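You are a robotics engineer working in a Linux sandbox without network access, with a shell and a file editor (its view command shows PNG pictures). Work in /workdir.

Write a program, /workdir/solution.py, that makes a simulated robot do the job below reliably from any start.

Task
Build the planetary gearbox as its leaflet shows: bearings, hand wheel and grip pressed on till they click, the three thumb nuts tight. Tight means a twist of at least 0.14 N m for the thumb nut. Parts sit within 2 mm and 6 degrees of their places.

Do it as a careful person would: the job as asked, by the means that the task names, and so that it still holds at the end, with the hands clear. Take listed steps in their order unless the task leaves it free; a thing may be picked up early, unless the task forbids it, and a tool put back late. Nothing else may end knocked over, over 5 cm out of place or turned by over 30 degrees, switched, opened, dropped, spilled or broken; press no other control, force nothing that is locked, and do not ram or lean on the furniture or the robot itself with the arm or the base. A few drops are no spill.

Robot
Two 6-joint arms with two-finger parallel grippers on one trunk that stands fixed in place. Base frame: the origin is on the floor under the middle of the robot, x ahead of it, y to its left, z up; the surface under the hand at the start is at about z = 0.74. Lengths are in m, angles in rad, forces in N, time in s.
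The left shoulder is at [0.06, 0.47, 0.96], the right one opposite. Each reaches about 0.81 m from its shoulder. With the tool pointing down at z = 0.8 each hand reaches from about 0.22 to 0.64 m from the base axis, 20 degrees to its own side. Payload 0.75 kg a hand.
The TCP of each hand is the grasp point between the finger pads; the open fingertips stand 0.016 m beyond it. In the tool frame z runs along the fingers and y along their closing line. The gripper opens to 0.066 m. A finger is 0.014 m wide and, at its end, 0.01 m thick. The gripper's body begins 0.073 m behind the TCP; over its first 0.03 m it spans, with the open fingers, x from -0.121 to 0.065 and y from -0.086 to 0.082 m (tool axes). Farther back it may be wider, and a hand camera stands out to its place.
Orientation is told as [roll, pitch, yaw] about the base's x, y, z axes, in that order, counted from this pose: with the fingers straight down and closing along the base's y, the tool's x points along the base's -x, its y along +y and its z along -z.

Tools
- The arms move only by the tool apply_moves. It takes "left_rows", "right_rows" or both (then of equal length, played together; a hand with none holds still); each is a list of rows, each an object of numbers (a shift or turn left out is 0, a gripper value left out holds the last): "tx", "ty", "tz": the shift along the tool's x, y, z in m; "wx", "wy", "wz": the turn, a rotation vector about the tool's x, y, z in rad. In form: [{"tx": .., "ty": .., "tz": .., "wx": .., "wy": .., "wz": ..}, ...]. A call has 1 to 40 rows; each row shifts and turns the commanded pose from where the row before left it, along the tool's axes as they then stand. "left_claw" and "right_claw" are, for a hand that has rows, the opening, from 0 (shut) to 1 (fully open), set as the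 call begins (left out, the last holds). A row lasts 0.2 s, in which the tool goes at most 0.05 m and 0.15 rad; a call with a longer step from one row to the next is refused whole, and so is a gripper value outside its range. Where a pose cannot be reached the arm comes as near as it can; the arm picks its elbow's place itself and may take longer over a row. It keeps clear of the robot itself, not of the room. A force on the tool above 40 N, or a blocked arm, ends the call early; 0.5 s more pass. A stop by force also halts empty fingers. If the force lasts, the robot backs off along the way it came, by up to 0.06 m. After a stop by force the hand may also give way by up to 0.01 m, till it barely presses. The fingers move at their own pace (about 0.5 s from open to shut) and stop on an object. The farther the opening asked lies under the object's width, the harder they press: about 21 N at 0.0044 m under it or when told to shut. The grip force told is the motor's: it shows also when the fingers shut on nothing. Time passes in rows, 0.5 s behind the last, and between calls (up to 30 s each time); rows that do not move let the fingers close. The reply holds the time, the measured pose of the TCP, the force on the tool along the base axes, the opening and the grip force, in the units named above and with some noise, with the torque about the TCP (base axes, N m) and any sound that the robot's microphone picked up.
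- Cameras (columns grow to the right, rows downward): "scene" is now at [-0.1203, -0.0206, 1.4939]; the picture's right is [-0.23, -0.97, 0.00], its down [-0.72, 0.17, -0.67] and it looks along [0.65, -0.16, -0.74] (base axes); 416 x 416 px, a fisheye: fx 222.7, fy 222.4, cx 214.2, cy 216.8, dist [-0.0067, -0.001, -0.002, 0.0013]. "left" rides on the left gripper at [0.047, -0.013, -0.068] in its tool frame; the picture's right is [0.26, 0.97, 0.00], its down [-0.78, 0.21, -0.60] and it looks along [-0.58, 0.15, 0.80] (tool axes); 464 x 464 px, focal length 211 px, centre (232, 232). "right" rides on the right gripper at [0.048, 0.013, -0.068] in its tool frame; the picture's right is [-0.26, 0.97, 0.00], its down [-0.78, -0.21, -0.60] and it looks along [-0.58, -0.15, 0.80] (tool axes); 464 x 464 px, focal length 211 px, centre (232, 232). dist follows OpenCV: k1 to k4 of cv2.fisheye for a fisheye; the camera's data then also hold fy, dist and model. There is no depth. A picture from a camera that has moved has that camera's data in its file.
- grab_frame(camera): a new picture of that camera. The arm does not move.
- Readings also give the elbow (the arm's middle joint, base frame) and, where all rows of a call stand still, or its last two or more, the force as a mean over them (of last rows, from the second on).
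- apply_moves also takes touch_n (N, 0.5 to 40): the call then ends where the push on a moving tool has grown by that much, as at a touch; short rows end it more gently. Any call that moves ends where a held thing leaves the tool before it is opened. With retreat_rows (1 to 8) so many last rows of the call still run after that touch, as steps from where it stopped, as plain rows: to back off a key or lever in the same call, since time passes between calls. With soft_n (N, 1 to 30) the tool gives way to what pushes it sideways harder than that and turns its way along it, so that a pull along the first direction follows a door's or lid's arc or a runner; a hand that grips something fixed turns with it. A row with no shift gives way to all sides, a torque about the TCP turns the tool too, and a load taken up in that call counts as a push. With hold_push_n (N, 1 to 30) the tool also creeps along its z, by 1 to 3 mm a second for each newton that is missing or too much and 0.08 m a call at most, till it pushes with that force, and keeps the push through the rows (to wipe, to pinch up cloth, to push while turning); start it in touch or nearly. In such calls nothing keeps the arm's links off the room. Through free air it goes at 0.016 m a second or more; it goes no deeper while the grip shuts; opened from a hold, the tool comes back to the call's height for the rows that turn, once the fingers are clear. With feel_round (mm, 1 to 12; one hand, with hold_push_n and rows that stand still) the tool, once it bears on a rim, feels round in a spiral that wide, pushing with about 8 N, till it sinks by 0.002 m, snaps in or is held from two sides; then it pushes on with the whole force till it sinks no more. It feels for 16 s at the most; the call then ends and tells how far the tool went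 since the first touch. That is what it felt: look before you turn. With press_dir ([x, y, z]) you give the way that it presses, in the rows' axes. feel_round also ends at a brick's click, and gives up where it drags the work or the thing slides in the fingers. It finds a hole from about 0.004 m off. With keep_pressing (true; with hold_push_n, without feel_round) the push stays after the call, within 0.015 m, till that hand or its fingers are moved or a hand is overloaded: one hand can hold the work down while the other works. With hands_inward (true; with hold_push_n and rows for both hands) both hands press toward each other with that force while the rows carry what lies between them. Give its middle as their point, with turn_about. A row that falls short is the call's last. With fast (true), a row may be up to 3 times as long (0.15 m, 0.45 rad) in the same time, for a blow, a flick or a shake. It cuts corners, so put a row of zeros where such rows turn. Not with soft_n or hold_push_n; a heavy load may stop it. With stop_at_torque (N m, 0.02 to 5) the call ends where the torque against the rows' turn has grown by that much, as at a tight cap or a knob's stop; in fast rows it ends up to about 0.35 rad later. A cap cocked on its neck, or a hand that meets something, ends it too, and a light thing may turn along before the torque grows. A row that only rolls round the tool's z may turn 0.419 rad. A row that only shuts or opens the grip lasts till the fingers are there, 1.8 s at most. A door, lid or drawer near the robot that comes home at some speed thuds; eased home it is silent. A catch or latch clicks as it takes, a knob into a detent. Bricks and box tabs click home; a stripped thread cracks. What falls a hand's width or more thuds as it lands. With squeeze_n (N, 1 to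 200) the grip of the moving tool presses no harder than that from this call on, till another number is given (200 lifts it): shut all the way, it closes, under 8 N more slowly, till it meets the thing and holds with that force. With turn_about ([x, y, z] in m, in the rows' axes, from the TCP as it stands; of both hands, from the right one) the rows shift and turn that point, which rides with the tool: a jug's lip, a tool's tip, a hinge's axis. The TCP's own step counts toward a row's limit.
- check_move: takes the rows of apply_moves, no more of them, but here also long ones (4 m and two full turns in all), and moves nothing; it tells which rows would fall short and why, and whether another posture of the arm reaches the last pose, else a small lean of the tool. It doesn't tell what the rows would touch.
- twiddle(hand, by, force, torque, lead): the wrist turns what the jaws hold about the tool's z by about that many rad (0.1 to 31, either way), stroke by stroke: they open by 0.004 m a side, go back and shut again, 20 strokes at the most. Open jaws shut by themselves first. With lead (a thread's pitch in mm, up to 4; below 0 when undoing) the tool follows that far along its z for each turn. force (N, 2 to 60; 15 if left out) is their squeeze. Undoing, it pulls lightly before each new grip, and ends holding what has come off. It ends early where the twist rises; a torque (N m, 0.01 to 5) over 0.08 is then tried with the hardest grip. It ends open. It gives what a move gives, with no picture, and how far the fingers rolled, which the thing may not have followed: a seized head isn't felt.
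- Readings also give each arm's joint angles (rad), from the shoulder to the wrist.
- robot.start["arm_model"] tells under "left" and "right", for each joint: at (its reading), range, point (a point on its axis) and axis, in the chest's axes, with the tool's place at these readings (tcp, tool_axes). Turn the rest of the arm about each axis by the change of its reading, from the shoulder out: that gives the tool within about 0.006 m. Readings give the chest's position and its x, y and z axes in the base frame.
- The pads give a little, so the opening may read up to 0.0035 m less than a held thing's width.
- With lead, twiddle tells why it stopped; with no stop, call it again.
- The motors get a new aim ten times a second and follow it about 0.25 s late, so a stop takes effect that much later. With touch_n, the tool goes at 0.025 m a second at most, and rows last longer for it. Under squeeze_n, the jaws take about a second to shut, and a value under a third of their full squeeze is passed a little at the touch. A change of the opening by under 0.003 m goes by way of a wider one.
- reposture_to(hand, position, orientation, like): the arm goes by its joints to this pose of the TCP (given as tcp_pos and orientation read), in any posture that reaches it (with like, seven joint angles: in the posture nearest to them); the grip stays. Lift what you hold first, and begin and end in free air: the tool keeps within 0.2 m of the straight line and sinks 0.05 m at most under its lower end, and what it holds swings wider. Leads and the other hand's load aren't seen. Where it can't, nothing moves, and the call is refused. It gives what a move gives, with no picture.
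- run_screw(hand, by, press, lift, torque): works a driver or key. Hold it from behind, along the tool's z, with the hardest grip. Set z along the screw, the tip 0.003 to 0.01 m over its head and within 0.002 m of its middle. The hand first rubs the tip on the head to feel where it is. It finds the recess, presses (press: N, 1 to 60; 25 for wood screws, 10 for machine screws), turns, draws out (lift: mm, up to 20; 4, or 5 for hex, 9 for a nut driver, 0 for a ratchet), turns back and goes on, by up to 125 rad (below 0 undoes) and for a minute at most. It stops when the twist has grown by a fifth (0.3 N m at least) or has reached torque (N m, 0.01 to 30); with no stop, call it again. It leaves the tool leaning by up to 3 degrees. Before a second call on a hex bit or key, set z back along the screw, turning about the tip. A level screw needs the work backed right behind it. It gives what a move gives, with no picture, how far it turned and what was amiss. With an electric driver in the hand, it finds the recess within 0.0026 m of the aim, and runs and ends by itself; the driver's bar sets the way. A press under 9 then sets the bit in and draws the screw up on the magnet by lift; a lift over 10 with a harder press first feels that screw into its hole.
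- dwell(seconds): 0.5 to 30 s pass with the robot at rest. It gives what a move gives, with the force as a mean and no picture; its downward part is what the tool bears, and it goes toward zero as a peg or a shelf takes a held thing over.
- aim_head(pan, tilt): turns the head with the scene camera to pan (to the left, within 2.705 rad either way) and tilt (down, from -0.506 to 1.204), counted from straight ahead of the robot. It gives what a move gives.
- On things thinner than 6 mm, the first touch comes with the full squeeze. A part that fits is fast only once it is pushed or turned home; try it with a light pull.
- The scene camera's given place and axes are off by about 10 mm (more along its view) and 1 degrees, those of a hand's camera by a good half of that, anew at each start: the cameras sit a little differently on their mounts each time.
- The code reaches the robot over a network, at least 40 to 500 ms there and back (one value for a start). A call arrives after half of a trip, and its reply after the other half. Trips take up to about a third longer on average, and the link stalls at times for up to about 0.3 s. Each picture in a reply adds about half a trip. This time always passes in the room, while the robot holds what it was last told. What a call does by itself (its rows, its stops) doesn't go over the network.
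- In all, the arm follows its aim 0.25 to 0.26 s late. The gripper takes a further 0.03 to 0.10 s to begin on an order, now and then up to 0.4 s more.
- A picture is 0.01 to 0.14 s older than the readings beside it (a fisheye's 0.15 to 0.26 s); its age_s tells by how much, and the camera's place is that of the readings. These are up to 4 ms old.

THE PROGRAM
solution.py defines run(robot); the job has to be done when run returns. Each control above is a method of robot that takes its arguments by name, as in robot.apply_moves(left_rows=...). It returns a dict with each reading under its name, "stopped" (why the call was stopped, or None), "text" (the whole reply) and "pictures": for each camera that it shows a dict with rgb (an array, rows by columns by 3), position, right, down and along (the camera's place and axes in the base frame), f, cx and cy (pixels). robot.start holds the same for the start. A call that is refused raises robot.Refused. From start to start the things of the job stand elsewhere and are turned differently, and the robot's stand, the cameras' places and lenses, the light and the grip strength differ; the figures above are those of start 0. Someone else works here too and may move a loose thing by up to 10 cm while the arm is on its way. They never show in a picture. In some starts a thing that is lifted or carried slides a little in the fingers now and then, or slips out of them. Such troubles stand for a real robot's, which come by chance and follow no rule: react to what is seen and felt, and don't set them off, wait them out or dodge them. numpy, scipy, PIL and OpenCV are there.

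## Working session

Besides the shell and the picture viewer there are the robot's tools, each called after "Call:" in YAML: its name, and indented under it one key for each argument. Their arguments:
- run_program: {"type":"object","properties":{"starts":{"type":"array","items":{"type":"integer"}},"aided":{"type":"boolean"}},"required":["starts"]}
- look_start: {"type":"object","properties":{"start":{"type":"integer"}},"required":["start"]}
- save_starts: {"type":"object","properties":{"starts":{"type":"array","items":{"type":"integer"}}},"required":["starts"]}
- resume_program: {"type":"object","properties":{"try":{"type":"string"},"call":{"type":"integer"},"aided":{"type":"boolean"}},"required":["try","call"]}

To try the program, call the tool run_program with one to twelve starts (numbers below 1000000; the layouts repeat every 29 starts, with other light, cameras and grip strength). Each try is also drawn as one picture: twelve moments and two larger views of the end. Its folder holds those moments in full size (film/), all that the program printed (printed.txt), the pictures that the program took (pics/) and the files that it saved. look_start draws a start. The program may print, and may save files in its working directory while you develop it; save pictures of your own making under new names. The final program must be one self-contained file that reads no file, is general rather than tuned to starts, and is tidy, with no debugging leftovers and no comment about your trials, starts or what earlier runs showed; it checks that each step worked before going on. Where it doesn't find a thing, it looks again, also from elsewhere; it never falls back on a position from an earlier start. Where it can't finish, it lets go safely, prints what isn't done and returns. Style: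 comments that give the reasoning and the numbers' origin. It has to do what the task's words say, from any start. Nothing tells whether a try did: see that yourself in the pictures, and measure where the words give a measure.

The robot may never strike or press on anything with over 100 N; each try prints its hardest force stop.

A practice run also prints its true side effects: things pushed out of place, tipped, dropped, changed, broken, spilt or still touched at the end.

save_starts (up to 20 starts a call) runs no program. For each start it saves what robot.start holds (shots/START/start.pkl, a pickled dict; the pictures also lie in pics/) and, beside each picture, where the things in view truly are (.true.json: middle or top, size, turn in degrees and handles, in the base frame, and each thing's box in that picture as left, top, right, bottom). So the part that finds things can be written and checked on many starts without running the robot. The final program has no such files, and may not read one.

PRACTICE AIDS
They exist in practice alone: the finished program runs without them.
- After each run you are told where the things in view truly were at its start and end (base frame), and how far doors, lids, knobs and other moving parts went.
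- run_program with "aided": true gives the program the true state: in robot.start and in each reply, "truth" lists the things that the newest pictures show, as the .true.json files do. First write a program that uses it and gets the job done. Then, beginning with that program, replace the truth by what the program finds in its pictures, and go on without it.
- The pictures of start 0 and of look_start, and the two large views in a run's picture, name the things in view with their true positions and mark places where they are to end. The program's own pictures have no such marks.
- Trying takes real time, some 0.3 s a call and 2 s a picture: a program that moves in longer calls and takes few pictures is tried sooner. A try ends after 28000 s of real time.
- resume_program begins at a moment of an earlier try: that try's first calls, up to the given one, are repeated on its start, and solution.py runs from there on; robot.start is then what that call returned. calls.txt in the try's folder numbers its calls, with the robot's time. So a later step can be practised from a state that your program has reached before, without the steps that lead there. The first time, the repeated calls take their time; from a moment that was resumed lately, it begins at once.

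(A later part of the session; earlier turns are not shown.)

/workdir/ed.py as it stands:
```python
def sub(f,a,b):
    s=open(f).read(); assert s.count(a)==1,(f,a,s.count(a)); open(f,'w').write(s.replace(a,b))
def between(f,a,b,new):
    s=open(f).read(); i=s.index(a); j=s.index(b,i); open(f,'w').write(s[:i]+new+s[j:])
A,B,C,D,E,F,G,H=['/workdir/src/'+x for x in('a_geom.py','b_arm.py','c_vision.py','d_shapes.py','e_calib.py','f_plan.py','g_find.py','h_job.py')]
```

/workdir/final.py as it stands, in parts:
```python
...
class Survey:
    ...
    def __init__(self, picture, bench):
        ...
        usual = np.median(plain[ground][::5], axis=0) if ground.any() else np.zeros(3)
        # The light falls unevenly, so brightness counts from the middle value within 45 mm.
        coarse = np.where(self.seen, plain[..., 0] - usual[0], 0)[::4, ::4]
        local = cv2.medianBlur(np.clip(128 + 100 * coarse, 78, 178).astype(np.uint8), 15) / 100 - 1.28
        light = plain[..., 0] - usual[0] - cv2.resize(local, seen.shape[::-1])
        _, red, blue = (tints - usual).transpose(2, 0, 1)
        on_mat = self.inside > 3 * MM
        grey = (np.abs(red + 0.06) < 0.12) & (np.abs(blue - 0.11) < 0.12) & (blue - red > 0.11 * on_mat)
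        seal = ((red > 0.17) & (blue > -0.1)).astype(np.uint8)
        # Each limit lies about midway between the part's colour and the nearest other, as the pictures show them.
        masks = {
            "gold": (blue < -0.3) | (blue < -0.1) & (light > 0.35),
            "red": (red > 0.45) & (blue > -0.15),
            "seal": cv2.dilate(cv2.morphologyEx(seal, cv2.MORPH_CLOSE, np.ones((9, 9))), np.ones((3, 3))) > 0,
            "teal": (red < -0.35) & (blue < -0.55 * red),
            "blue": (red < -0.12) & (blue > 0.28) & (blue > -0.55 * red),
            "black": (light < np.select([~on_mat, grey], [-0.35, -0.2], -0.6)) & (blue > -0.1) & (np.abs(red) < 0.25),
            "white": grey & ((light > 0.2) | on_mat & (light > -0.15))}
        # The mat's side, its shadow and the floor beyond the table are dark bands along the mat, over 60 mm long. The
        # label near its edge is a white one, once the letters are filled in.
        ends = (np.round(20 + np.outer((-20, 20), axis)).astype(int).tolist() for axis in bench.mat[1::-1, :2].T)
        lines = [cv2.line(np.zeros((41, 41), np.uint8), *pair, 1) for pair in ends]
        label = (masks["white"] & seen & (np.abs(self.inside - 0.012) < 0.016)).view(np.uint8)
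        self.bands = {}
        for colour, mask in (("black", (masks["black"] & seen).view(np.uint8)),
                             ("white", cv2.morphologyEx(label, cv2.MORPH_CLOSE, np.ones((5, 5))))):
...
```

```bash
cd /workdir; cat D.py | head -40; python3 - <<'E'
from ed import *
sub(G,'''        seal = ((red > 0.17)''','''        glare = (light > 0.25) & (np.abs(red) < 0.12) & (blue > 0.03)  # overexposed white loses some of its tint
        seal = ((red > 0.17)''')
sub(G,'''"white": grey & ((light > 0.2) | on_mat & (light > -0.15))}''','''"white": glare | grey & ((light > 0.2) | on_mat & (light > -0.15))}''')
E
time python3 t_g2.py; cat t_nt.py; cat t_fd.py; ls runs/029_start221/pics | head; ls runs/030_start226; ls runs/030_start226/pics | wc -l
```

```text
from exp2 import *
class Fake:
    def __init__(s,side,c): 
        s.a=Arm.__new__(Arm); Chain.__init__(s.a,side); s.a.side=side; s.a.offsets,s.a.sag,s.a.mount=c
def load(n,run='019'):
    shots,trace,T,cal=pickle.load(open(f'/workdir/runs/{run}_start{n}/log.pkl','rb')); A={k:Fake(k,c).a for k,c in zip(('left','right'),cal)}
    for s in shots: s['arm']=A[s['side']]; s['pic']=lambda s=s:s['arm'].picture(s['rgb'],s['q'],s['width'])
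    return shots,T,A
NS=[1,3,4,5,6,9,10,12,14,15,17,19]
def sheet(ims,cols,name='a'):
    ims=list(ims)
    while len(ims)%cols: ims.append(ims[0]*0)
    cv2.imwrite(f'/workdir/v/{name}.png',np.vstack([np.hstack(ims[r:r+cols]) for r in range(0,len(ims),cols)])[...,::-1])
def crop(rgb,uv,h,S,gam=.8):
    M=np.array([[S/2/h,0,S/2-.5-uv[0]*S/2/h],[0,S/2/h,S/2-.5-uv[1]*S/2/h]]); return cv2.warpAffine((255*(rgb/255.)**gam).astype(np.uint8),M,(S,S),flags=cv2.INTER_CUBIC),M
def dots(im,M,uv,c=(0,255,0)):
    for u,v in np.atleast_2d(uv)@M[:,:2].T+M[:,2]:
        if abs(u)<3000 and abs(v)<3000: cv2.circle(im,(int(u*16),int(v*16)),10,c,-1,16,4)
def label(im,t): im=np.ascontiguousarray(im[::-1,::-1]); cv2.putText(im,t,(2,11),0,.4,(0,255,255),1); return im

_P={}
def pic_file(d,n,trace):
    if d not in _P: _P[d]=dict(zip([i+1 for i,t in enumerate(trace) if t[0]=='grab_frame'],sorted((f for f in glob.glob(f'runs/{d}/pics/*.png') if '/000_' not in f),key=lambda f:int(f.split('/')[-1].split('_')[0]))))
    return _P[d][n]
def replay(d,n,cache={}):
    """the picture of call n, and a bench as it then was"""
    if d not in cache: cache[d]=pickle.load(open(f'runs/{d}/fits.pkl','rb')),pickle.load(open(f'runs/{d}/ctx.pkl','rb'))
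    (fits,trace),ctx=cache[d]; C=ctx[n]; SH={k.name:k for k in KINDS}; b=Bench(); b.base=C['base']; b.lay_out(C['mat'])
    for nm,X in C['fitted']: b.add(Part(SH[nm],X))
    b.loose=[Part(SH[nm],X,s) for nm,X,s in C['loose']]
    p=Picture(cv2.imread(pic_file(d,n,trace))[...,::-1].copy(),C['camera'],finger_mask(C['mount'],C['width']))
    return p,b,C,[f for f in fits if f[0][0]==n],trace[n-1][2].get('truth')
029 mat rgb [186. 184. 170.] top [255. 255. 255.] tint diff [ 0.34 -0.    0.08] [([446.8, -420.1], 0.56), ([445.3, -419.4], 0.55)]
032 mat rgb [155. 156. 146.] top [242. 253. 255.] tint diff [ 0.49 -0.05  0.07] [([548.0, -187.0], 0.53), ([634.3, -204.9], 0.21), ([634.3, -225.4], 0.3)]
1165 mat rgb [182. 181. 167.] top [255. 255. 255.] tint diff [ 0.36 -0.    0.08] [([452.0, -80.5], 0.44), ([450.5, -28.0], 0.32), ([631.3, -224.6], 0.28)]
1318 mat rgb [160. 159. 147.] top [249. 255. 255.] tint diff [ 0.48 -0.03  0.08] [([549.5, -187.0], 0.6), ([449.0, -125.5], 0.27), ([449.0, -188.5], 0.46)]
1324 mat rgb [171. 171. 159.] top [251. 255. 255.] tint diff [ 0.41 -0.02  0.07] [([549.5, -191.5], 0.62), ([453.5, -136.0], 0.29), ([725.8, 17.9], 0.32)]
1345 mat rgb [177. 177. 165.] top [255. 255. 255.] tint diff [ 0.38 -0.    0.07] [([552.5, -182.5], 0.47), ([446.0, -73.0], 0.39), ([447.5, -179.5], 0.54), ([447.5, -127.0], 0.46)]
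1351 mat rgb [165. 165. 154.] top [251. 255. 255.] tint diff [ 0.44 -0.02  0.07] [([549.5, -188.5], 0.82)]
"""what Survey says of a kind in the pictures of a call range"""
from D import *
from multiprocessing import Pool
def one(a):
    d,n,name,at=a; cv2.setNumThreads(1); p,b,C,F,T=replay(d,n); k={k.name:k for k in KINDS}[name]
    if name=='grip': b.pegs=[np.array([.411,y,.75]) for y in (-.122,-.178,-.234,-.289)]
    if not p.clear(p.project(np.r_[at,.755]))  : return None
    P=Survey(p,b).parts([k]); r=[q for q in P if np.hypot(*(q.middle[:2]-at))<.03]
    return n,round(float(np.linalg.norm(p.camera[:3,3]-np.r_[at,.755])),2),[(round(float(q.score),2),round(np.degrees(tilt(q.pose)))) for q in r],[round(float(q.score),2) for q in P if q not in r and q.score>.25]
if __name__=='__main__':
  for d,lo,hi,name,at in (('214',70,195,'sun gear',(.285,.438)),('218',70,140,'sun gear',(.288,.537)),('219',1040,1200,'grip',(.614,-.12))):
    d='029_start'+d; ctx=pickle.load(open(f'runs/{d}/ctx.pkl','rb')); tr=pickle.load(open(f'runs/{d}/fits.pkl','rb'))[1]
    with Pool(2) as P: print(d,[r for r in P.map(one,[(d,n,name,np.array(at)) for n in ctx if lo<=n<=hi]) if r])
from D import *
import dev,json
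src=open('mock2.py').read(); exec(src[src.index('class Mock'):src.index("k=sys.argv[1]")])
k='11'
for d,n,si,at in (('214',73,0,None),('218',73,0,None),('219',1051,-1,(.614,-.12)),('219',1047,-1,(.41,-.29)),('219',1402,-1,(.294,.244)),('214',194,0,(.67,.015))):
    p,b,C,F,T=replay('029_start'+d,n); j=Job(Mock('11')); j.bench=b; b.clutter[:]=False; s=leaflet()[si]
    if at: b.loose=[q for q in b.loose if q.kind is not s.kind or np.hypot(*(q.middle[:2]-at))<.03]
    if d=='219': b.pegs=[np.array([.411,y,.75]) for y in (-.122,-.178,-.234,-.289)]
    b.fitted=leaflet()[:len(b.fitted)]
    Arm.look=lambda a:p; Arm.travel=lambda *a:None; laps=[]
    keep=list(b.loose)
    def search(j,lap): laps.append(lap); j.searches+=1; b.mirages=[]; b.loose=list(keep)
    Job.search=search
    try:
        part=j.find(s); print(d,n,'found',mm(part.middle),round(np.degrees(tilt(part.pose))),'laps',laps,end=' ')
        a,X,w=j.plan(part,s); print(a.side,round(lean(X),2))
    except (GiveUp,Mishap) as e: print(d,n,e,laps)
000_left.json
000_left.png
000_right.json
000_right.png
000_scene.json
000_scene.png
009_left.json
009_left.png
012_left.json
012_left.png
calls.txt
film
film.png
pics
printed.txt
solution.py
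516
real	0m4.807s
user	0m4.732s
sys	0m0.353s
```

View /workdir/v/a.png

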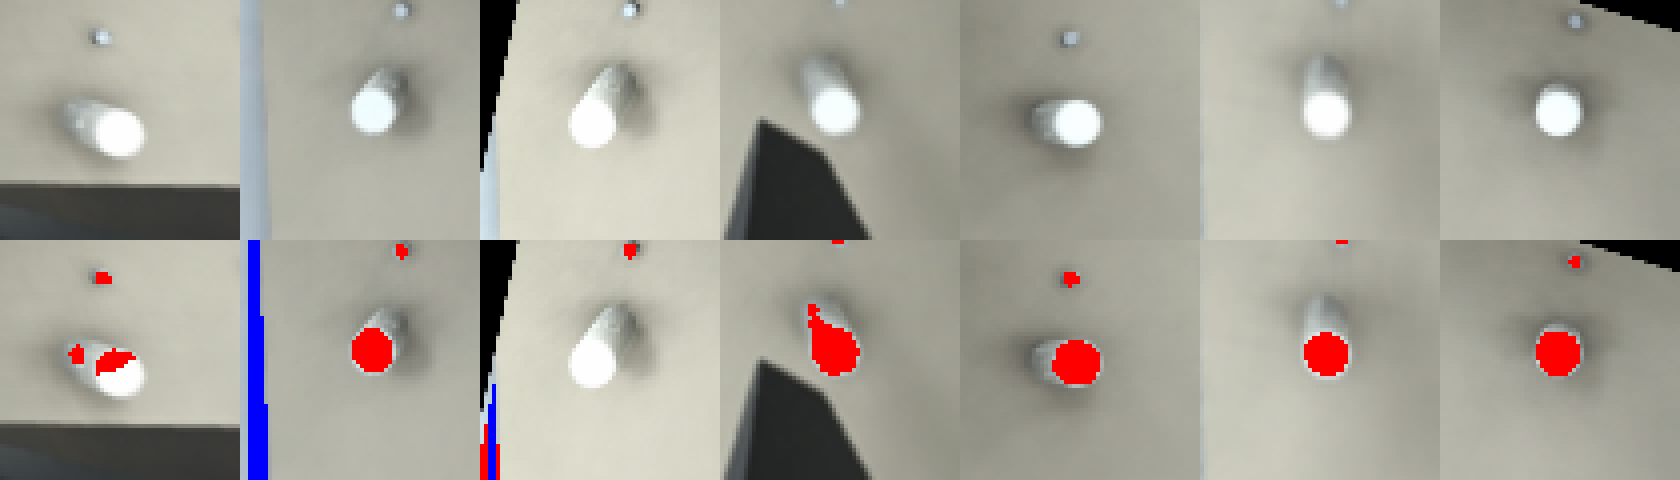

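```bash
cd /workdir; grep -n "def overhead" -A14 src/*.py; grep -n "def tint" -A8 src/*.py; python3 - <<'E'
from ed import *
sub(G,'''        glare = (light > 0.25) & (np.abs(red) < 0.12) & (blue > 0.03)  # overexposed white loses some of its tint
''','''        # Overexposed white loses its bluish tint, as the blue channel ends at 255.
        glare = (logs[..., 2] > np.log(250)) & (light > 0.12) & (np.abs(red) < 0.15)
''')
E
time python3 t_g2.py
```

```text
src/e_calib.py:10:def overhead(picture, height):
src/e_calib.py-11-    """The picture's log colours as they fall on a level plane, and which cells it shows from within 0.42 m."""
src/e_calib.py-12-    points = np.dstack([GROUND, np.full(GROUND.shape[:2], height)])
src/e_calib.py-13-    uv = picture.project(points)
src/e_calib.py-14-    seen = picture.clear(uv) & (np.square(points - picture.camera[:3, 3]).sum(2) < 0.42 ** 2)
src/e_calib.py-15-    return np.log(sample(picture.smooth, uv) + 4), seen
src/e_calib.py-16-
src/e_calib.py-17-
src/e_calib.py-18-def tint(logs):
src/e_calib.py-19-    """Brightness, red over green and blue over green."""
src/e_calib.py-20-    return logs @ np.array([[1 / 3, 1, 0], [1 / 3, -1, -1], [1 / 3, 0, 1]], np.float32)
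src/e_calib.py-21-
src/e_calib.py-22-
src/e_calib.py-23-def correlate(image, kernel):
src/e_calib.py-24-    return cv2.filter2D(image.astype(np.float32), -1, kernel.astype(np.float32), borderType=cv2.BORDER_CONSTANT)
src/e_calib.py:18:def tint(logs):
src/e_calib.py-19-    """Brightness, red over green and blue over green."""
src/e_calib.py-20-    return logs @ np.array([[1 / 3, 1, 0], [1 / 3, -1, -1], [1 / 3, 0, 1]], np.float32)
src/e_calib.py-21-
src/e_calib.py-22-
src/e_calib.py-23-def correlate(image, kernel):
src/e_calib.py-24-    return cv2.filter2D(image.astype(np.float32), -1, kernel.astype(np.float32), borderType=cv2.BORDER_CONSTANT)
src/e_calib.py-25-
src/e_calib.py-26-
029 mat rgb [186. 184. 170.] top [255. 255. 255.] tint diff [ 0.34 -0.    0.08] [([452.0, -425.5], 0.52), ([442.3, -400.6], 0.34)]
032 mat rgb [155. 156. 146.] top [242. 253. 255.] tint diff [ 0.49 -0.05  0.07] [([548.0, -188.5], 0.44), ([634.3, -204.9], 0.21), ([634.3, -225.4], 0.3)]
1165 mat rgb [182. 181. 167.] top [255. 255. 255.] tint diff [ 0.36 -0.    0.08] [([549.5, -190.0], 0.43), ([452.0, -80.5], 0.44), ([450.5, -28.0], 0.32), ([672.5, -247.0], 0.25)]
1318 mat rgb [160. 159. 147.] top [249. 255. 255.] tint diff [ 0.48 -0.03  0.08] [([546.5, -187.0], 0.49), ([449.0, -125.5], 0.27), ([449.0, -188.5], 0.46)]
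1324 mat rgb [171. 171. 159.] top [251. 255. 255.] tint diff [ 0.41 -0.02  0.07] [([549.5, -193.0], 0.5), ([453.5, -136.0], 0.29), ([725.8, 17.9], 0.32)]
1345 mat rgb [177. 177. 165.] top [255. 255. 255.] tint diff [ 0.38 -0.    0.07] [([446.0, -73.0], 0.39), ([548.0, -184.0], 0.35), ([447.5, -179.5], 0.54), ([447.5, -127.0], 0.46)]
1351 mat rgb [165. 165. 154.] top [251. 255. 255.] tint diff [ 0.44 -0.02  0.07] [([548.0, -188.5], 0.58)]
real	0m4.844s
user	0m4.600s
sys	0m0.518s
```

View /workdir/v/a.png

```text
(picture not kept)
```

```bash
cd /workdir; cat src/h_job.py
```

```text
# ---------------------------------------------------------------- the job

TRAVEL = 0.90  # what hangs from the hand at this height clears the gearbox
HOVER = 8 * MM
TIGHT = 0.21  # N m: the 0.14 that the task asks for, and the 0.07 that the wrist's friction adds to the reading
STROKE = 2.85  # the wrist rolls this far either way
FARTHER = np.repeat([1, 30], 3)  # weighs a turn (rad) against a shift (m)
LEAD = 1.25 * MM * STROKE / np.pi  # how far a stroke takes a nut down its M8 thread


class GiveUp(Exception):
    """The job cannot go on."""


class Job:
    def __init__(self, robot):
        self.link, self.bench = Link(robot), Bench()
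        self.arms = [Arm(self.link, side) for side in ("left", "right")]
        self.arm = self.arms[1]  # the one at work
        self.held = self.source = None  # its part, with the pose in the tool's frame, and where the tool took it
        self.lost = False  # whether a part may have fallen onto the gearbox
        self.searches = 0  # how often the table has been searched for the part that is due

    # ------------------------------------------------------------ looking round

    def park(self, arm):
        """Out to the arm's own side, clear of the other arm and of the mat."""
        point = np.array([0.32, -0.44 * arm.sense, 1.0])
        arm.travel(hand_pose(point, heading(point - arm.shoulder), 0.3), 0.95, FULL_OPENING)

    def use(self, arm):
        if arm is not self.arm:
            self.park(self.arm)
        self.arm = arm

    def tour(self, arm, poses):
        """A shot (arm, picture, joint readings, opening) from each pose."""
        self.use(arm)
        arm.travel(poses[0], TRAVEL, FULL_OPENING)
        shots = []
        for X in poses:
            arm.glide([X, X])
            shots.append((arm, arm.snap(), arm.joints, arm.width))
        return shots

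    def overview(self, arm, lap):
        """Shots of an arm's half of the table; later laps look from nearer and from other sides."""
        ys = {"left": (0.44, 0.18), "right": (-0.34, -0.08)}[arm.side]
        aims = [(0.35, ys[0]), (0.55, ys[0]), (0.55, ys[1]), (0.35, ys[1])]
        if lap:
            ys = np.linspace(ys[0], 0.05, 4)
            aims = [(x, y) for x, way in ((0.31, 1), (0.46, -1), (0.61, 1)) for y in ys[::way]]
        views = [(np.r_[aim, MAT], 0.24 if lap else 0.28, (0, 0.5, -0.5)[lap % 3]) for aim in aims]
        if self.bench.mat is None:  # with the wall's place unknown, the hand keeps square to it
            return self.tour(arm, [arm.view(point, distance) for point, distance, _ in views])
        return self.tour(arm, [self.viewpoint(arm, *view) for view in views])

    def search(self, lap):
        self.searches, self.bench.mirages = self.searches + 1, []
        for arm in sorted(self.arms, key=lambda arm: arm is not self.arm):
            for _, *shot in self.overview(arm, lap):
                note(arm.picture(*shot), self.bench)

    def take_bearings(self, lap):
        """Measure the cameras' mounts and the joints' errors, and find the base, the mat and the parts."""
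        bench, overview, fingers, shots = self.bench, [], [], []
        for arm in self.arms:
            own = self.overview(arm, lap)
            fit = sight_fingers(np.mean([rgb for _, rgb, *_ in own], 0), arm.given_mount, arm.width)
            arm.offsets, arm.sag, arm.mount = np.zeros(6), np.zeros(2), inv(fit.pose) @ arm.given_mount
            overview, fingers = overview + own, fingers + [(arm.given_mount, fit)]
        _, middle = max((spot_base(arm.picture(*shot)) for arm, *shot in overview), key=lambda spot: spot[0])
        for arm in self.arms[::-1]:  # views that differ in every joint: distance, swing, pitch and roll
            views = [arm.view(np.r_[middle, MAT + 0.02], *view) for view in (
                (0.2, 0, 0, -1.1), (0.17, -0.5, 0.3, -0.5), (0.24, 0, 0.5, 0), (0.17, 0, 0, 0),
                (0.22, 0.5, 0.3, 0.5), (0.18, 0, 0, 1.1), (0.26, 0.3, 0.15, -0.3), (0.2, -0.3, 0.1, 0.6))]
            shots += self.tour(arm, [raised(X, max(0.0, 0.86 - X[2, 3])) for X in views])
        bench.base = measure_arms(self.arms, shots, fingers, shift(*middle, MAT))
        if bench.base is None:
            raise Mishap("the pictures do not agree on where the base is")
        groups = [[shot for shot in overview + shots[::3] if shot[0] is arm] for arm in self.arms]
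        bench.lay_out(find_mat(groups, bench.base))
        for arm, *shot in shots[2::4] + overview:
            note(arm.picture(*shot), bench)

    def prepare(self):
        for lap in range(4):
            try:
                self.take_bearings(lap)
                break
            except Mishap as mishap:
                print(mishap)
        else:
            raise GiveUp("the base was not found")
        try:
            self.draw_base()
        except Mishap as mishap:
            print(mishap)
            self.let_go()

    def draw_base(self):
        """A stretched arm is too coarse for the work on the posts, so a base that stands far out is slid nearer, by
        the post that leads the way."""
        bench, way = self.bench, self.bench.drawing(self.arms)
        if not way.any():
            return
        post = max(carry(bench.base, np.c_[POSTS, np.full(3, 35)] * MM), key=lambda post: post @ way)
        arm, X = self.stance(post, lambda pitch: PAD, (0.035,))
        X = self.approach(arm, X, 0.04, 0.035)
        if arm.lower(X[2, 3]) < 6 * MM:
            arm.grip(0, 3)
            start = arm.tool
            arm.glide([shift(*way * (k + 1) / 10) @ X for k in range(10)])
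            bench.base = shift(*(arm.tool - start)[:2, 3]) @ bench.base
        arm.grip(0.035, 3)
        arm.rise(0.05)
        self.review()

    def review(self, swing=0.0, pitch=0.0):
        """Look at the whole gearbox, with an empty hand and the arm that has to lean the least there."""
        point = carry(self.bench.base, UP * 0.03)
        self.use(min(self.arms, key=lambda arm: (needed_pitch(arm, point), arm is not self.arm)))
        self.arm.travel(self.viewpoint(self.arm, point, 0.18, swing, pitch), TRAVEL, FULL_OPENING)
        return self.observe()

    def viewpoint(self, arm, point, distance, swing=0.0, pitch=0.0):
        """A view of a point with the hand clear and the elbow bent, if need be by less swing and more pitch."""
        views = []
        for share, more in ((1, 0), (1, 0.2), (0, 0), (0, 0.2), (1, 0.4), (0, 0.4), (0, 0.6)):
            X = arm.view(point, distance, swing * share, pitch + more)
            while self.bench.room(X, FULL_OPENING) < 12 * MM:
                X = raised(X, 0.01)
            stretched = not arm.reaches(raised(X, max(0.0, TRAVEL - X[2, 3])), 0.5)
            views.append((max(0, self.bench.trespass(X)) + (not arm.reaches(X, 0.2)) + 0.005 * stretched, X))
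            if views[-1][0] == 0:
                break
        return min(views, key=lambda view: view[0])[1]

    def find(self, seat):
        """A loose part for a seat, as a close picture has just shown it. A doubtful one has to wait till the table
        has been searched for a better. Colour tells little of a white part on the grey table, so clear round edges
        count the more; straight ones, as of a lying part, are also found on the label."""
        bench, kind, fitter = self.bench, seat.kind, self.fitter(seat)
        for lap, enough in enumerate((1.3, 1.1, 0.95)):
            if lap and self.searches >= 4:
                break
            if lap:
                self.search(lap)
            for _ in range(8):
                parts = [part for part in bench.loose if part.kind is kind]
                if not parts:
                    break
                part = max(parts, key=lambda part: min(part.score, 0.8) - 0.05 * tilt(part.pose)
                           - 0.15 * np.linalg.norm(part.middle - fitter.shoulder) - bench.doubt(part) / 2)
                arm = fitter if needed_pitch(fitter, part.middle) < 0.5 else min(
                    self.arms, key=lambda arm: np.linalg.norm(part.middle - arm.shoulder))
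                self.use(arm)
                arm.travel(self.viewpoint(arm, part.middle, 0.17, (0, 0.4, -0.4)[lap]), TRAVEL, FULL_OPENING)
                picture, aim, unseen = arm.look(), part.middle, Part(kind, part.pose, 0.2)
                note(picture, bench)
                near = [part for part in bench.loose if part.kind is kind and np.linalg.norm(part.middle - aim) < 0.03]
                for part in sorted(near, key=lambda part: np.linalg.norm(part.middle - aim)) or [unseen]:
                    fit = locate(picture, part, bench)
                    bonus = -0.15 * (part.score < 0.5) if lying(fit.pose) else 0.3 * (fit.share > 0.55)
                    if fit.share > 0.35 and fit.share + part.score + bonus > enough + bench.doubt(part) * (lap < 2):
                        part.pose, part.score = bench.grounded(kind, fit.pose, picture), 1.0
                        bench.remove(part)
                        bench.loose.append(part)
                        return part
                    bench.discard(part)
        raise GiveUp(f"no {kind.name} was found")

    def stray(self, seat):
        """A small part for this seat that has fallen onto the gearbox, or None."""
        bench, views = self.bench, []
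        if seat.kind in (RING, CARRIER):
            return None
        for view in ((-0.8, 0.3), (0.8, 0.3), (0, 0)):
            picture = self.review(*view)
            views.insert(0, Picture(picture.rgb, inv(bench.base) @ picture.camera, picture.covered))
        X = fallen(views, seat.kind, bench)
        return None if X is None else Part(seat.kind, bench.base @ X)

    def fitter(self, seat):
        """The arm that has to lean the least at a seat."""
        return min(self.arms, key=lambda arm: needed_pitch(arm, carry(self.bench.place(seat), UP * 0.02)))

    def see_held(self, picture, first=False):
        """Find how the part sits in the fingers. The pads fix it across, but it may slide and pivot on them. After
        the first sight, a poor one changes nothing, and one that agrees with it is averaged in."""
        arm, held, kind, shape = self.arm, self.held, self.held.kind, self.held.kind.shape
        if not -5 * MM < arm.width - span(kind, held.pose) < 4 * MM:
            raise Mishap(f"the fingers' opening does not fit the {kind.name}")
        if kind is SPACER:  # it stands in front of the fingers, against which only its ends show
            picture, shape = Picture(picture.rgb, picture.camera, 0 * picture.covered), SPACER_ENDS
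        pad, guess = arm.tool @ shift(*PAD), arm.tool @ held.pose
        faint = kind.colour in ("black", "white")  # the way it was taken tells its tilt better than a picture does
        for steps, sway in ((0, 0.012) if faint else (4, 0.04), (11, 0.04)):  # caught on a pin, it may pivot by 0.9 rad
            trust = weights_in(pad, guess, 0.015, sway, 0.02 if kind is CARRIER else 0.1, 2 * MM, 0.4 * MM, 2 * MM)
            pivots = [pad @ turn(1, 0.08 * step) @ inv(pad) @ guess for step in range(-steps, steps + 1)]
            slides = picture.search(shape, pivots, lattice(6 * MM, 1 * MM, pad[:3, ::2].T), 3)
            fit = max([picture.fit(shape, guess, trust, (4, 3, 2, 2))]
                      + [picture.fit(shape, X, trust, (3, 2, 2)) for X in slides],
                      key=lambda fit: fit.support * (1 - min(0.2, np.linalg.norm(gap(fit.pose, guess) * FARTHER))))
            if fit.share > (0.5 - 0.1 * faint if first else 0.7 * held.score):
                break
        if first and fit.share < 0.3:
            raise Mishap(f"the {kind.name} does not show between the fingers")
        if kind.radius < 0.015:  # the plane between the pads tells a small part's distance better than its size does
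            across, middle = pad[:3, 1], Part(kind, fit.pose).middle
            fit.pose = slid(fit.pose, picture.camera[:3, 3], middle, across, across @ pad[:3, 3], 0.8)
        change = gap(fit.pose, guess)
        if first or fit.share > 0.7 * held.score:
            agrees = not first and np.linalg.norm(change[:3]) < 0.05 and np.linalg.norm(change[3:]) < 1.5 * MM
            held.pose = inv(arm.tool) @ nudge(guess, change * (0.4 if agrees else 1))
            held.score = max(fit.share, held.score * (not first))
        return fit

    def see_base(self, picture, seat=None):
        """Follow the base, which the part on a seat may hide. The pose is kept as this arm sees it here, with what
        error its calibration has left. The posts mirror their surroundings, which falsifies a single picture's yaw
        by up to a degree, so the yaw changes slowly unless a search shows clearly that the base has been moved:
        where the posts are hidden, gear teeth can mimic a dozen of their edge points."""
        bench, start = self.bench, level(self.bench.base, MAT)
        others = self.carried() + ([(seat.kind.shape, bench.place(seat))] if seat else [])
        trust = weights(0.002, 0.002, 0.0025 if self.held else 0.008, 3 * MM, 3 * MM, 0.4 * MM)
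        fit = picture.fit(bench.gearbox, start, trust, (8, 6, 4, 3, 2, 2), others)
        trust[2, 2] = 1 / 0.03 ** 2
        for reach, spin, gain in ((0, 0.2, 14), (0.015, 0.3, 14), (0.11, 1.05, 35)):  # turned, dragged, carried off
            if not reach:
                places, around = [level(fit.pose, fit.pose[2, 3])], STILL
            elif fit.share < 0.45:
                places = picture.search(bench.gearbox, [start], lattice(reach, reach / 30, LEVEL), 2, others)
                around = lattice(3 * MM, 1.5 * MM, LEVEL)
            else:
                break
            least = fit.support + gain
            for X in places:
                spun = [X @ turn(2, angle) for angle in np.arange(-spin, spin, 0.025)]
                X, = picture.search(bench.gearbox, spun, around, 1, others)
                better = picture.fit(bench.gearbox, X, trust, (4, 3, 2, 2), others)
                if better.support > max(least, fit.support):
                    fit = better
        if fit.share < 0.35:
            raise Mishap("the base does not show where it was")
        bench.base = level(fit.pose, fit.pose[2, 3])
        return fit

    def carried(self):
        return [(self.held.kind.shape, self.arm.tool @ self.held.pose)] if self.held else []

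    def observe(self, seat=None):
        """Bring the held part and the base up to date, from a new picture. A planet is apt to show poorly among the
        other gears."""
        picture = self.arm.look()
        if self.held and self.see_held(picture).share < 0.45 * self.held.score and self.held.kind is not PLANET:
            raise Mishap(f"the {self.held.kind.name} no longer shows as it was held")
        self.see_base(picture, seat)
        return picture

    def see_crank(self, seat, X):
        """Bring the grip's seat up to date, since the wheel is free to turn. The hand steps back from X, where the
        grip can hide the pin, and the picture counts only if it tells the wheel's yaw to 0.7 degrees."""
< truncated lines 266-434 >
...s caught there, turn it to and fro till the teeth
        or the square's corners mesh; the ring would only drag the planets along, so it is lifted and tried again.
        Feeling for a pin can pry a part round in the fingers, so that is left to late tries with a well bent arm."""
        arm = self.arm
        if not self.bear(seat, height, friction):
            if pin and late and arm.joints[2] > STRETCHED:
                arm.press(8, (0.0,) * 3, feel_round=3)
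                arm.restart()
            elif pin or seat.kind is RING:
                return False
            else:
                n = max(3, int(seat.pitch / 0.17))
                arm.press(4, np.repeat([0, 1, -1, -1, 1, 0], n) * 0.58 * seat.pitch / n, self.bench.place(seat)[:3, 3])
        self.observe()
        offset, slant = self.offset(seat), tilt(arm.tool @ self.held.pose)
        return offset[2] < height - 3.5 * MM and np.hypot(*offset[:2]) < 6 * MM and slant < 0.25

    def mount(self, seat, X):
        """Bring the held part onto its pin and let it go there. Each new try meets the teeth in another phase."""
        arm, above, clicks = self.arm, seat.entry + HOVER + 0.024, self.link.clicks
        arm.travel(raised(X, above), max(TRAVEL, X[2, 3] + seat.entry + 0.02))
        for attempt, twist in enumerate((0, 0.4, -0.6, 0.4, -0.6)):
            if seat.kind is GRIP:
                self.see_crank(seat, raised(X, above))
            else:
                self.observe()
            X = self.line_up(seat, self.aligned(seat, X, twist * seat.pitch))
            friction = arm.push
            if seat.kind is NUT:
                return self.start_nut(seat, friction)
            if all(self.passes(seat, *gate, friction, attempt > 1) for gate in seat.gates):
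                self.descend(seat, seat.release)
                if seat.kind in (WHEEL, GRIP):
                    arm.press(18 + 2 * attempt)
                if seat.kind is not GRIP or self.link.clicks > clicks:  # a silent grip may be beside its pin
                    return self.let_go()
            arm.rise(seat.entry + 0.02 - self.offset(seat)[2])
            arm.sync()
        raise Mishap(f"the {seat.kind.name} would not go on")

    def start_nut(self, seat, friction):
        """Set the held nut on its post's tip, and turn it onto the thread about the post's axis."""
        self.bear(seat, seat.entry, friction)
        rows = 15 if lean(self.arm.tool) < 0.05 else 6  # a leaning hand swings wide
        self.arm.press(4, (0.0,) * 2 + (0.13,) * rows, self.bench.place(seat)[:3, 3])
        self.arm.restart()
        self.let_go()

    def sight(self, picture, seat):
        """Fit a part that sits on a seat's pin. The height at which it belongs is given the benefit of a doubt."""
        bench, kind, X = self.bench, seat.kind, self.bench.place(seat)
        others = [(bench.gearbox, bench.base)] * (seat not in bench.fitted) + self.carried()
        steps = 36 * (kind is WHEEL)
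        poses = [X @ turn(2, step * np.pi / 36) for step in range(-steps, steps + 1)]
        heights = np.outer(np.arange(-2 * MM, seat.entry + 4 * MM, 0.5 * MM), UP)
        play = 1 * MM if kind in (RING, GRIP) else 0.5 * MM
        trust = weights(0.03, 0.03, 0.05, play, play, 3 * MM)
        starts = picture.search(kind.shape, poses, heights, 4, others)
        starts += picture.search(kind.shape, poses, STILL, 1, others)
        return max((picture.fit(kind.shape, Y, trust, (3, 2, 2), others) for Y in starts),
                   key=lambda fit: max(0, fit.support) * (1 + 0.25 * ((fit.pose - X)[2, 3] < 3 * MM)))

    def inspect(self, seat, doubt=False):
        """The part that sits on a seat's pin, seen at 30 degrees from the vertical so that its height shows, and if
        need be from other sides; None if none shows. A bare post has half of a nut's edges and can have most of a
        spacer's, as the base has of the ring's, so in doubt the part's colour has to be there too."""
        bench, kind, fits = self.bench, seat.kind, []
        point = carry(bench.place(seat), UP * kind.height)
        self.use(self.arm if needed_pitch(self.arm, point) < 0.55 else self.fitter(seat))
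        for swing in (0, 0.7, -0.7):
            self.arm.travel(self.viewpoint(self.arm, point, 0.14, swing, 0.35), TRAVEL - 0.03, FULL_OPENING)
            picture = self.observe(seat)
            fit = self.sight(picture, seat)
            pale = doubt and kind is not NUT and Survey(picture, bench).fill(Part(kind, fit.pose)) < 0.35
            if np.hypot(*(fit.pose - bench.place(seat))[:2, 3]) < 3 * MM and not pale:
                fits.append((fit.share, inv(bench.base) @ fit.pose))
                if fit.share > 0.55:
                    break
        share, pose = max(fits, key=lambda fit: fit[0], default=(0, None))
        return Part(kind, bench.base @ pose, share) if share > (0.55 if doubt or kind is NUT else 0.35) else None

    def stance(self, point, pad, openings, part=None):
        """The arm and tool pose that bring a pad point to a point on the gearbox, clear of all else, and of a part
        that waits on its pin, at these openings."""
        bench, loose = self.bench, self.bench.loose
        bench.loose = loose + ([Part(part.kind, part.pose)] if part else [])
        stiffness = 3 if part and part.kind is NUT else 0
        ways = [(sum(bench.cost(arm, raised(X, 6 * MM), opening) for opening in openings) + 0.3 * (arm is not self.arm)
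                 + 0.02 * np.linalg.norm(gap(X, arm.tool)[:3]) + stiffness * pitch, arm, X)
                for arm in self.arms for least in [needed_pitch(arm, point)]
                for pitch in np.arange(0, min(0.5, least + 0.22), 0.05) for yaw in YAWS[::2]
                for X in [hand_pose(point, yaw, pitch) @ shift(*-pad(pitch))]]
        bench.loose = loose
        cost, arm, X = min(ways, key=lambda way: way[0])
        if cost == np.inf:
            raise Mishap("no hand can get at the gearbox")
        return arm, X

    def track(self, X, seat):
        """A tool pose on the gearbox, shifted along with the base as a new picture shows it."""
        pad, before = carry(X, AXIS_PAD), self.bench.base
        self.observe(seat)
        return shift(*(carry(self.bench.base @ inv(before), pad) - pad)) @ X

    def approach(self, arm, X, height, opening, seat=None):
        """Hover that high over a tool pose on the gearbox; returns the pose as the base then shows."""
        self.use(arm)
        arm.travel(raised(X, height + 0.022 + max(0.0, MAT + 0.075 - X[2, 3])), MAT + 0.115, opening)
        X = self.track(X, seat)
        arm.arrive(raised(X, height), 0.8 * MM, 3, 0.02)
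        return X

    def tamp(self, seat, part, force):
        """Press a part home with the fingertips, which straddle its pin. Returns how high over its seat it then is,
        as they feel it."""
        kind = part.kind
        top = carry(part.pose, UP * kind.height)
        if kind is RING:  # on the side that stands highest
            top = max(carry(part.pose, np.c_[polar(0.063, YAWS), np.full(36, kind.height)]), key=lambda point: point[2])
        wide = kind.straddle + 15 * MM * (kind.straddle > 0)  # the hand comes in up to 7 mm to one side
        arm, X = self.stance(top, lambda pitch: np.array([4 + 8 * pitch, 0, 16]) * MM, (kind.straddle, wide), part)
        X = self.approach(arm, X, 8 * MM, wide, seat)
        arm.grip(kind.straddle, 2)
        arm.sink(X[2, 3] + 2 * MM)
        arm.press(force, (0.0,) * 10)
        felt = (arm.tool - X)[2, 3] + top[2] - kind.height - self.bench.place(seat)[2, 3]
        if felt > 2 * MM:  # a finger may have caught on a post or on the shaft
            self.bench.spurned.append(X)
        arm.grip(wide, 1)
        arm.rise(0.05)
        arm.sync()
        return felt

    def twist(self, angle):
        """Shut the fingers hard on a nut and turn on from that roll by small steps, until the twist is well over
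        what is asked or the pads slip. Returns the twist that was kept up."""
        arm, twists = self.arm, [0.0] * 3
        arm.grip(0, 3, squeeze_n=200)
        while len(twists) < 17 and min(twists[-2:]) < TIGHT + 0.07 and arm.width > NUT.width - 4 * MM:
            twists.append(arm.roll(angle + 0.04 * (len(twists) - 2)))
        return max(np.median(twists[k:k + 3]) for k in range(len(twists) - 2))

    def tighten(self, seat, part):
        """Run a started nut down with strokes of the wrist, under a squeeze so light that the pads slip harmlessly
        once it has seated. True if it then takes the twist. The fingertips keep midway between the carrier and the
        nut's top, 7 mm from each, and open to midway between the nut and the shaft."""
        place, wide, tight = self.bench.place(seat), NUT.width + 7 * MM, False
        enough = TIGHT + 0.05  # the readings scatter by that much, so a narrow pass has to be repeated
        above = np.clip((part.pose - place)[2, 3] - 0.8 * MM, 0, seat.entry)
        arm, X = self.stance(carry(place, UP * 10 * MM), lambda pitch: UP * (13 + 5 * pitch) * MM, (wide,), part)
        X = self.approach(arm, X, 19 * MM, wide, seat)
        arm.lower(X[2, 3] + 0.75 * above)
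        start = np.clip(arm.sense * arm.goal[5], -2, 1.5) - 0.3  # about where the fingers close level
        for stroke in range(int(above / LEAD) + 5):
            left = max(0.0, above - stroke * LEAD)
            if left < 0.4 * LEAD and stroke and arm.poise(X, start):
                twist = self.twist(start)
                tight, enough = twist > enough, TIGHT if twist > TIGHT else enough
                arm.grip(wide, 2)
            if tight or not arm.poise(raised(X, 0.75 * left), -STROKE):
                break
            arm.grip(0, 3, squeeze_n=8)
            arm.roll(STROKE)
            held = arm.width > NUT.width - 4 * MM
            arm.grip(wide, 2, squeeze_n=200)
            if not held:
                break
            X = self.track(X, seat)
        arm.grip(NUT.width + SLACK, 1)
        arm.rise(0.05)
        arm.sync()
        return tight

    def finish(self, seat, clicks):
        """See to it that a part on its pin is home: low enough, clicked if it should, tight if it is a nut. Where
        the pictures leave a doubt, the height is felt. False if it is not on, or has had to be taken off again."""
        kind, felt = seat.kind, np.inf
        for force in (10, 16, 22, None):
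            part, place = self.inspect(seat), self.bench.place(seat)
            if kind is NUT:
                if part is not None and force == 22 and (part.pose - place)[2, 3] < -3 * MM:
                    part.pose = raised(place, kind.height) @ turn(0, HEAD)  # on its head, it has slid past the thread
                    self.grasp(part, *self.plan(part, seat))
                    return False
                if part is None or self.tighten(seat, part):
                    return part is not None
                continue
            there = part is not None and (part.score > 0.55 or kind is SPACER)
            seen = there and (part.pose - place)[2, 3] < 3 * MM and tilt(part.pose) < 0.06
            clicked = self.link.clicks > clicks
            if not (seen or clicked) and felt < (2 * MM if kind is BEARING and not there else -4 * MM):
                return False
            if part is not None and kind is WHEEL:
                seat.pose = level(inv(self.bench.base) @ part.pose, seat.pose[2, 3])
            if (seen or abs(felt) < 2 * MM) and (clicked or not seat.click or not force and felt < 1 * MM):
                return True
            if part is not None and not seen and (not force or kind is RING and felt < np.inf):
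                self.grasp(part, *self.plan(part, seat))
                return False
            if force:
                felt = self.tamp(seat, part or Part(kind, place), force if seat.click else force / 2)
        raise Mishap(f"the {kind.name} does not go home")

    def recover(self, seat):
        """Get the hand free and empty. True if it still had its part and has set it down."""
        arm = self.arm
        arm.restart()
        for _ in range(2):
            if self.held and arm.width > 0.5 * min(self.held.kind.width, self.held.kind.height):
                try:
                    arm.rise(0.05)
                    arm.sync()
                    self.set_down(seat)
                    return True
                except Mishap as mishap:
                    print(mishap)
        self.lost |= bool(self.held) and np.hypot(*(arm.tool - self.bench.base)[:2, 3]) < 0.25
        self.let_go()
        arm.sync()
        return False

    def build(self, seat):
        """Fit one part. One that has got away from the fingers may have fallen onto its pin."""
        clicks, placed, astray, troubled, patience = self.link.clicks, False, False, False, 14
        self.searches = 0
        if seat.kind is GRIP:
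            seat.pose = shift(*carry(self.bench.fitted[-1].pose, np.r_[CRANK, 10] * MM))
        while patience > 0:
            try:
                if troubled and self.recover(seat):
                    astray = False
                    self.review()
                troubled = False
                if not placed and not (astray and self.inspect(seat, doubt=True)):
                    astray = False
                    X = self.fetch(seat)
                    astray = True
                    self.mount(seat, X)
                placed, self.lost = True, False
                if self.finish(seat, clicks):
                    return self.bench.add(seat)
                placed, astray, self.lost = False, False, not self.held
            except Mishap as mishap:
                print(mishap)
                troubled = True
            patience -= 4 if placed else 1  # finish() has already made several tries of its own
        raise GiveUp(f"the {seat.kind.name} could not be fitted")

    def leave(self, seat):
        """Put down what is still held, and take the hand clear."""
        for _ in range(3):
            try:
                if self.held:
                    self.recover(seat)
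                return self.park(self.arm)
            except Mishap as mishap:
                print(mishap)


def follow_part(part, before, handle):
    """The level motion of a part's handle since it was thought to be at that pose."""
    a, b = (carry(X, handle) for X in (before, part.pose))
    axis = 0 if part.kind is CARRIER else 2
    turned = wrap(heading(part.pose[:, axis]) - heading(before[:, axis])) if axis == 0 or lying(before) else 0
    return shift(*b) @ turn(2, turned) @ shift(*-a)


def run(robot):
    job, seats = Job(robot), leaflet()
    seat = seats[0]
    try:
        job.prepare()
        for seat in seats:
            job.build(seat)
    except GiveUp as trouble:
        print(f"Stopped: {trouble}. Not fitted:", ", ".join(left.kind.name for left in seats[len(job.bench.fitted):]))
    finally:
        job.leave(seat)
```

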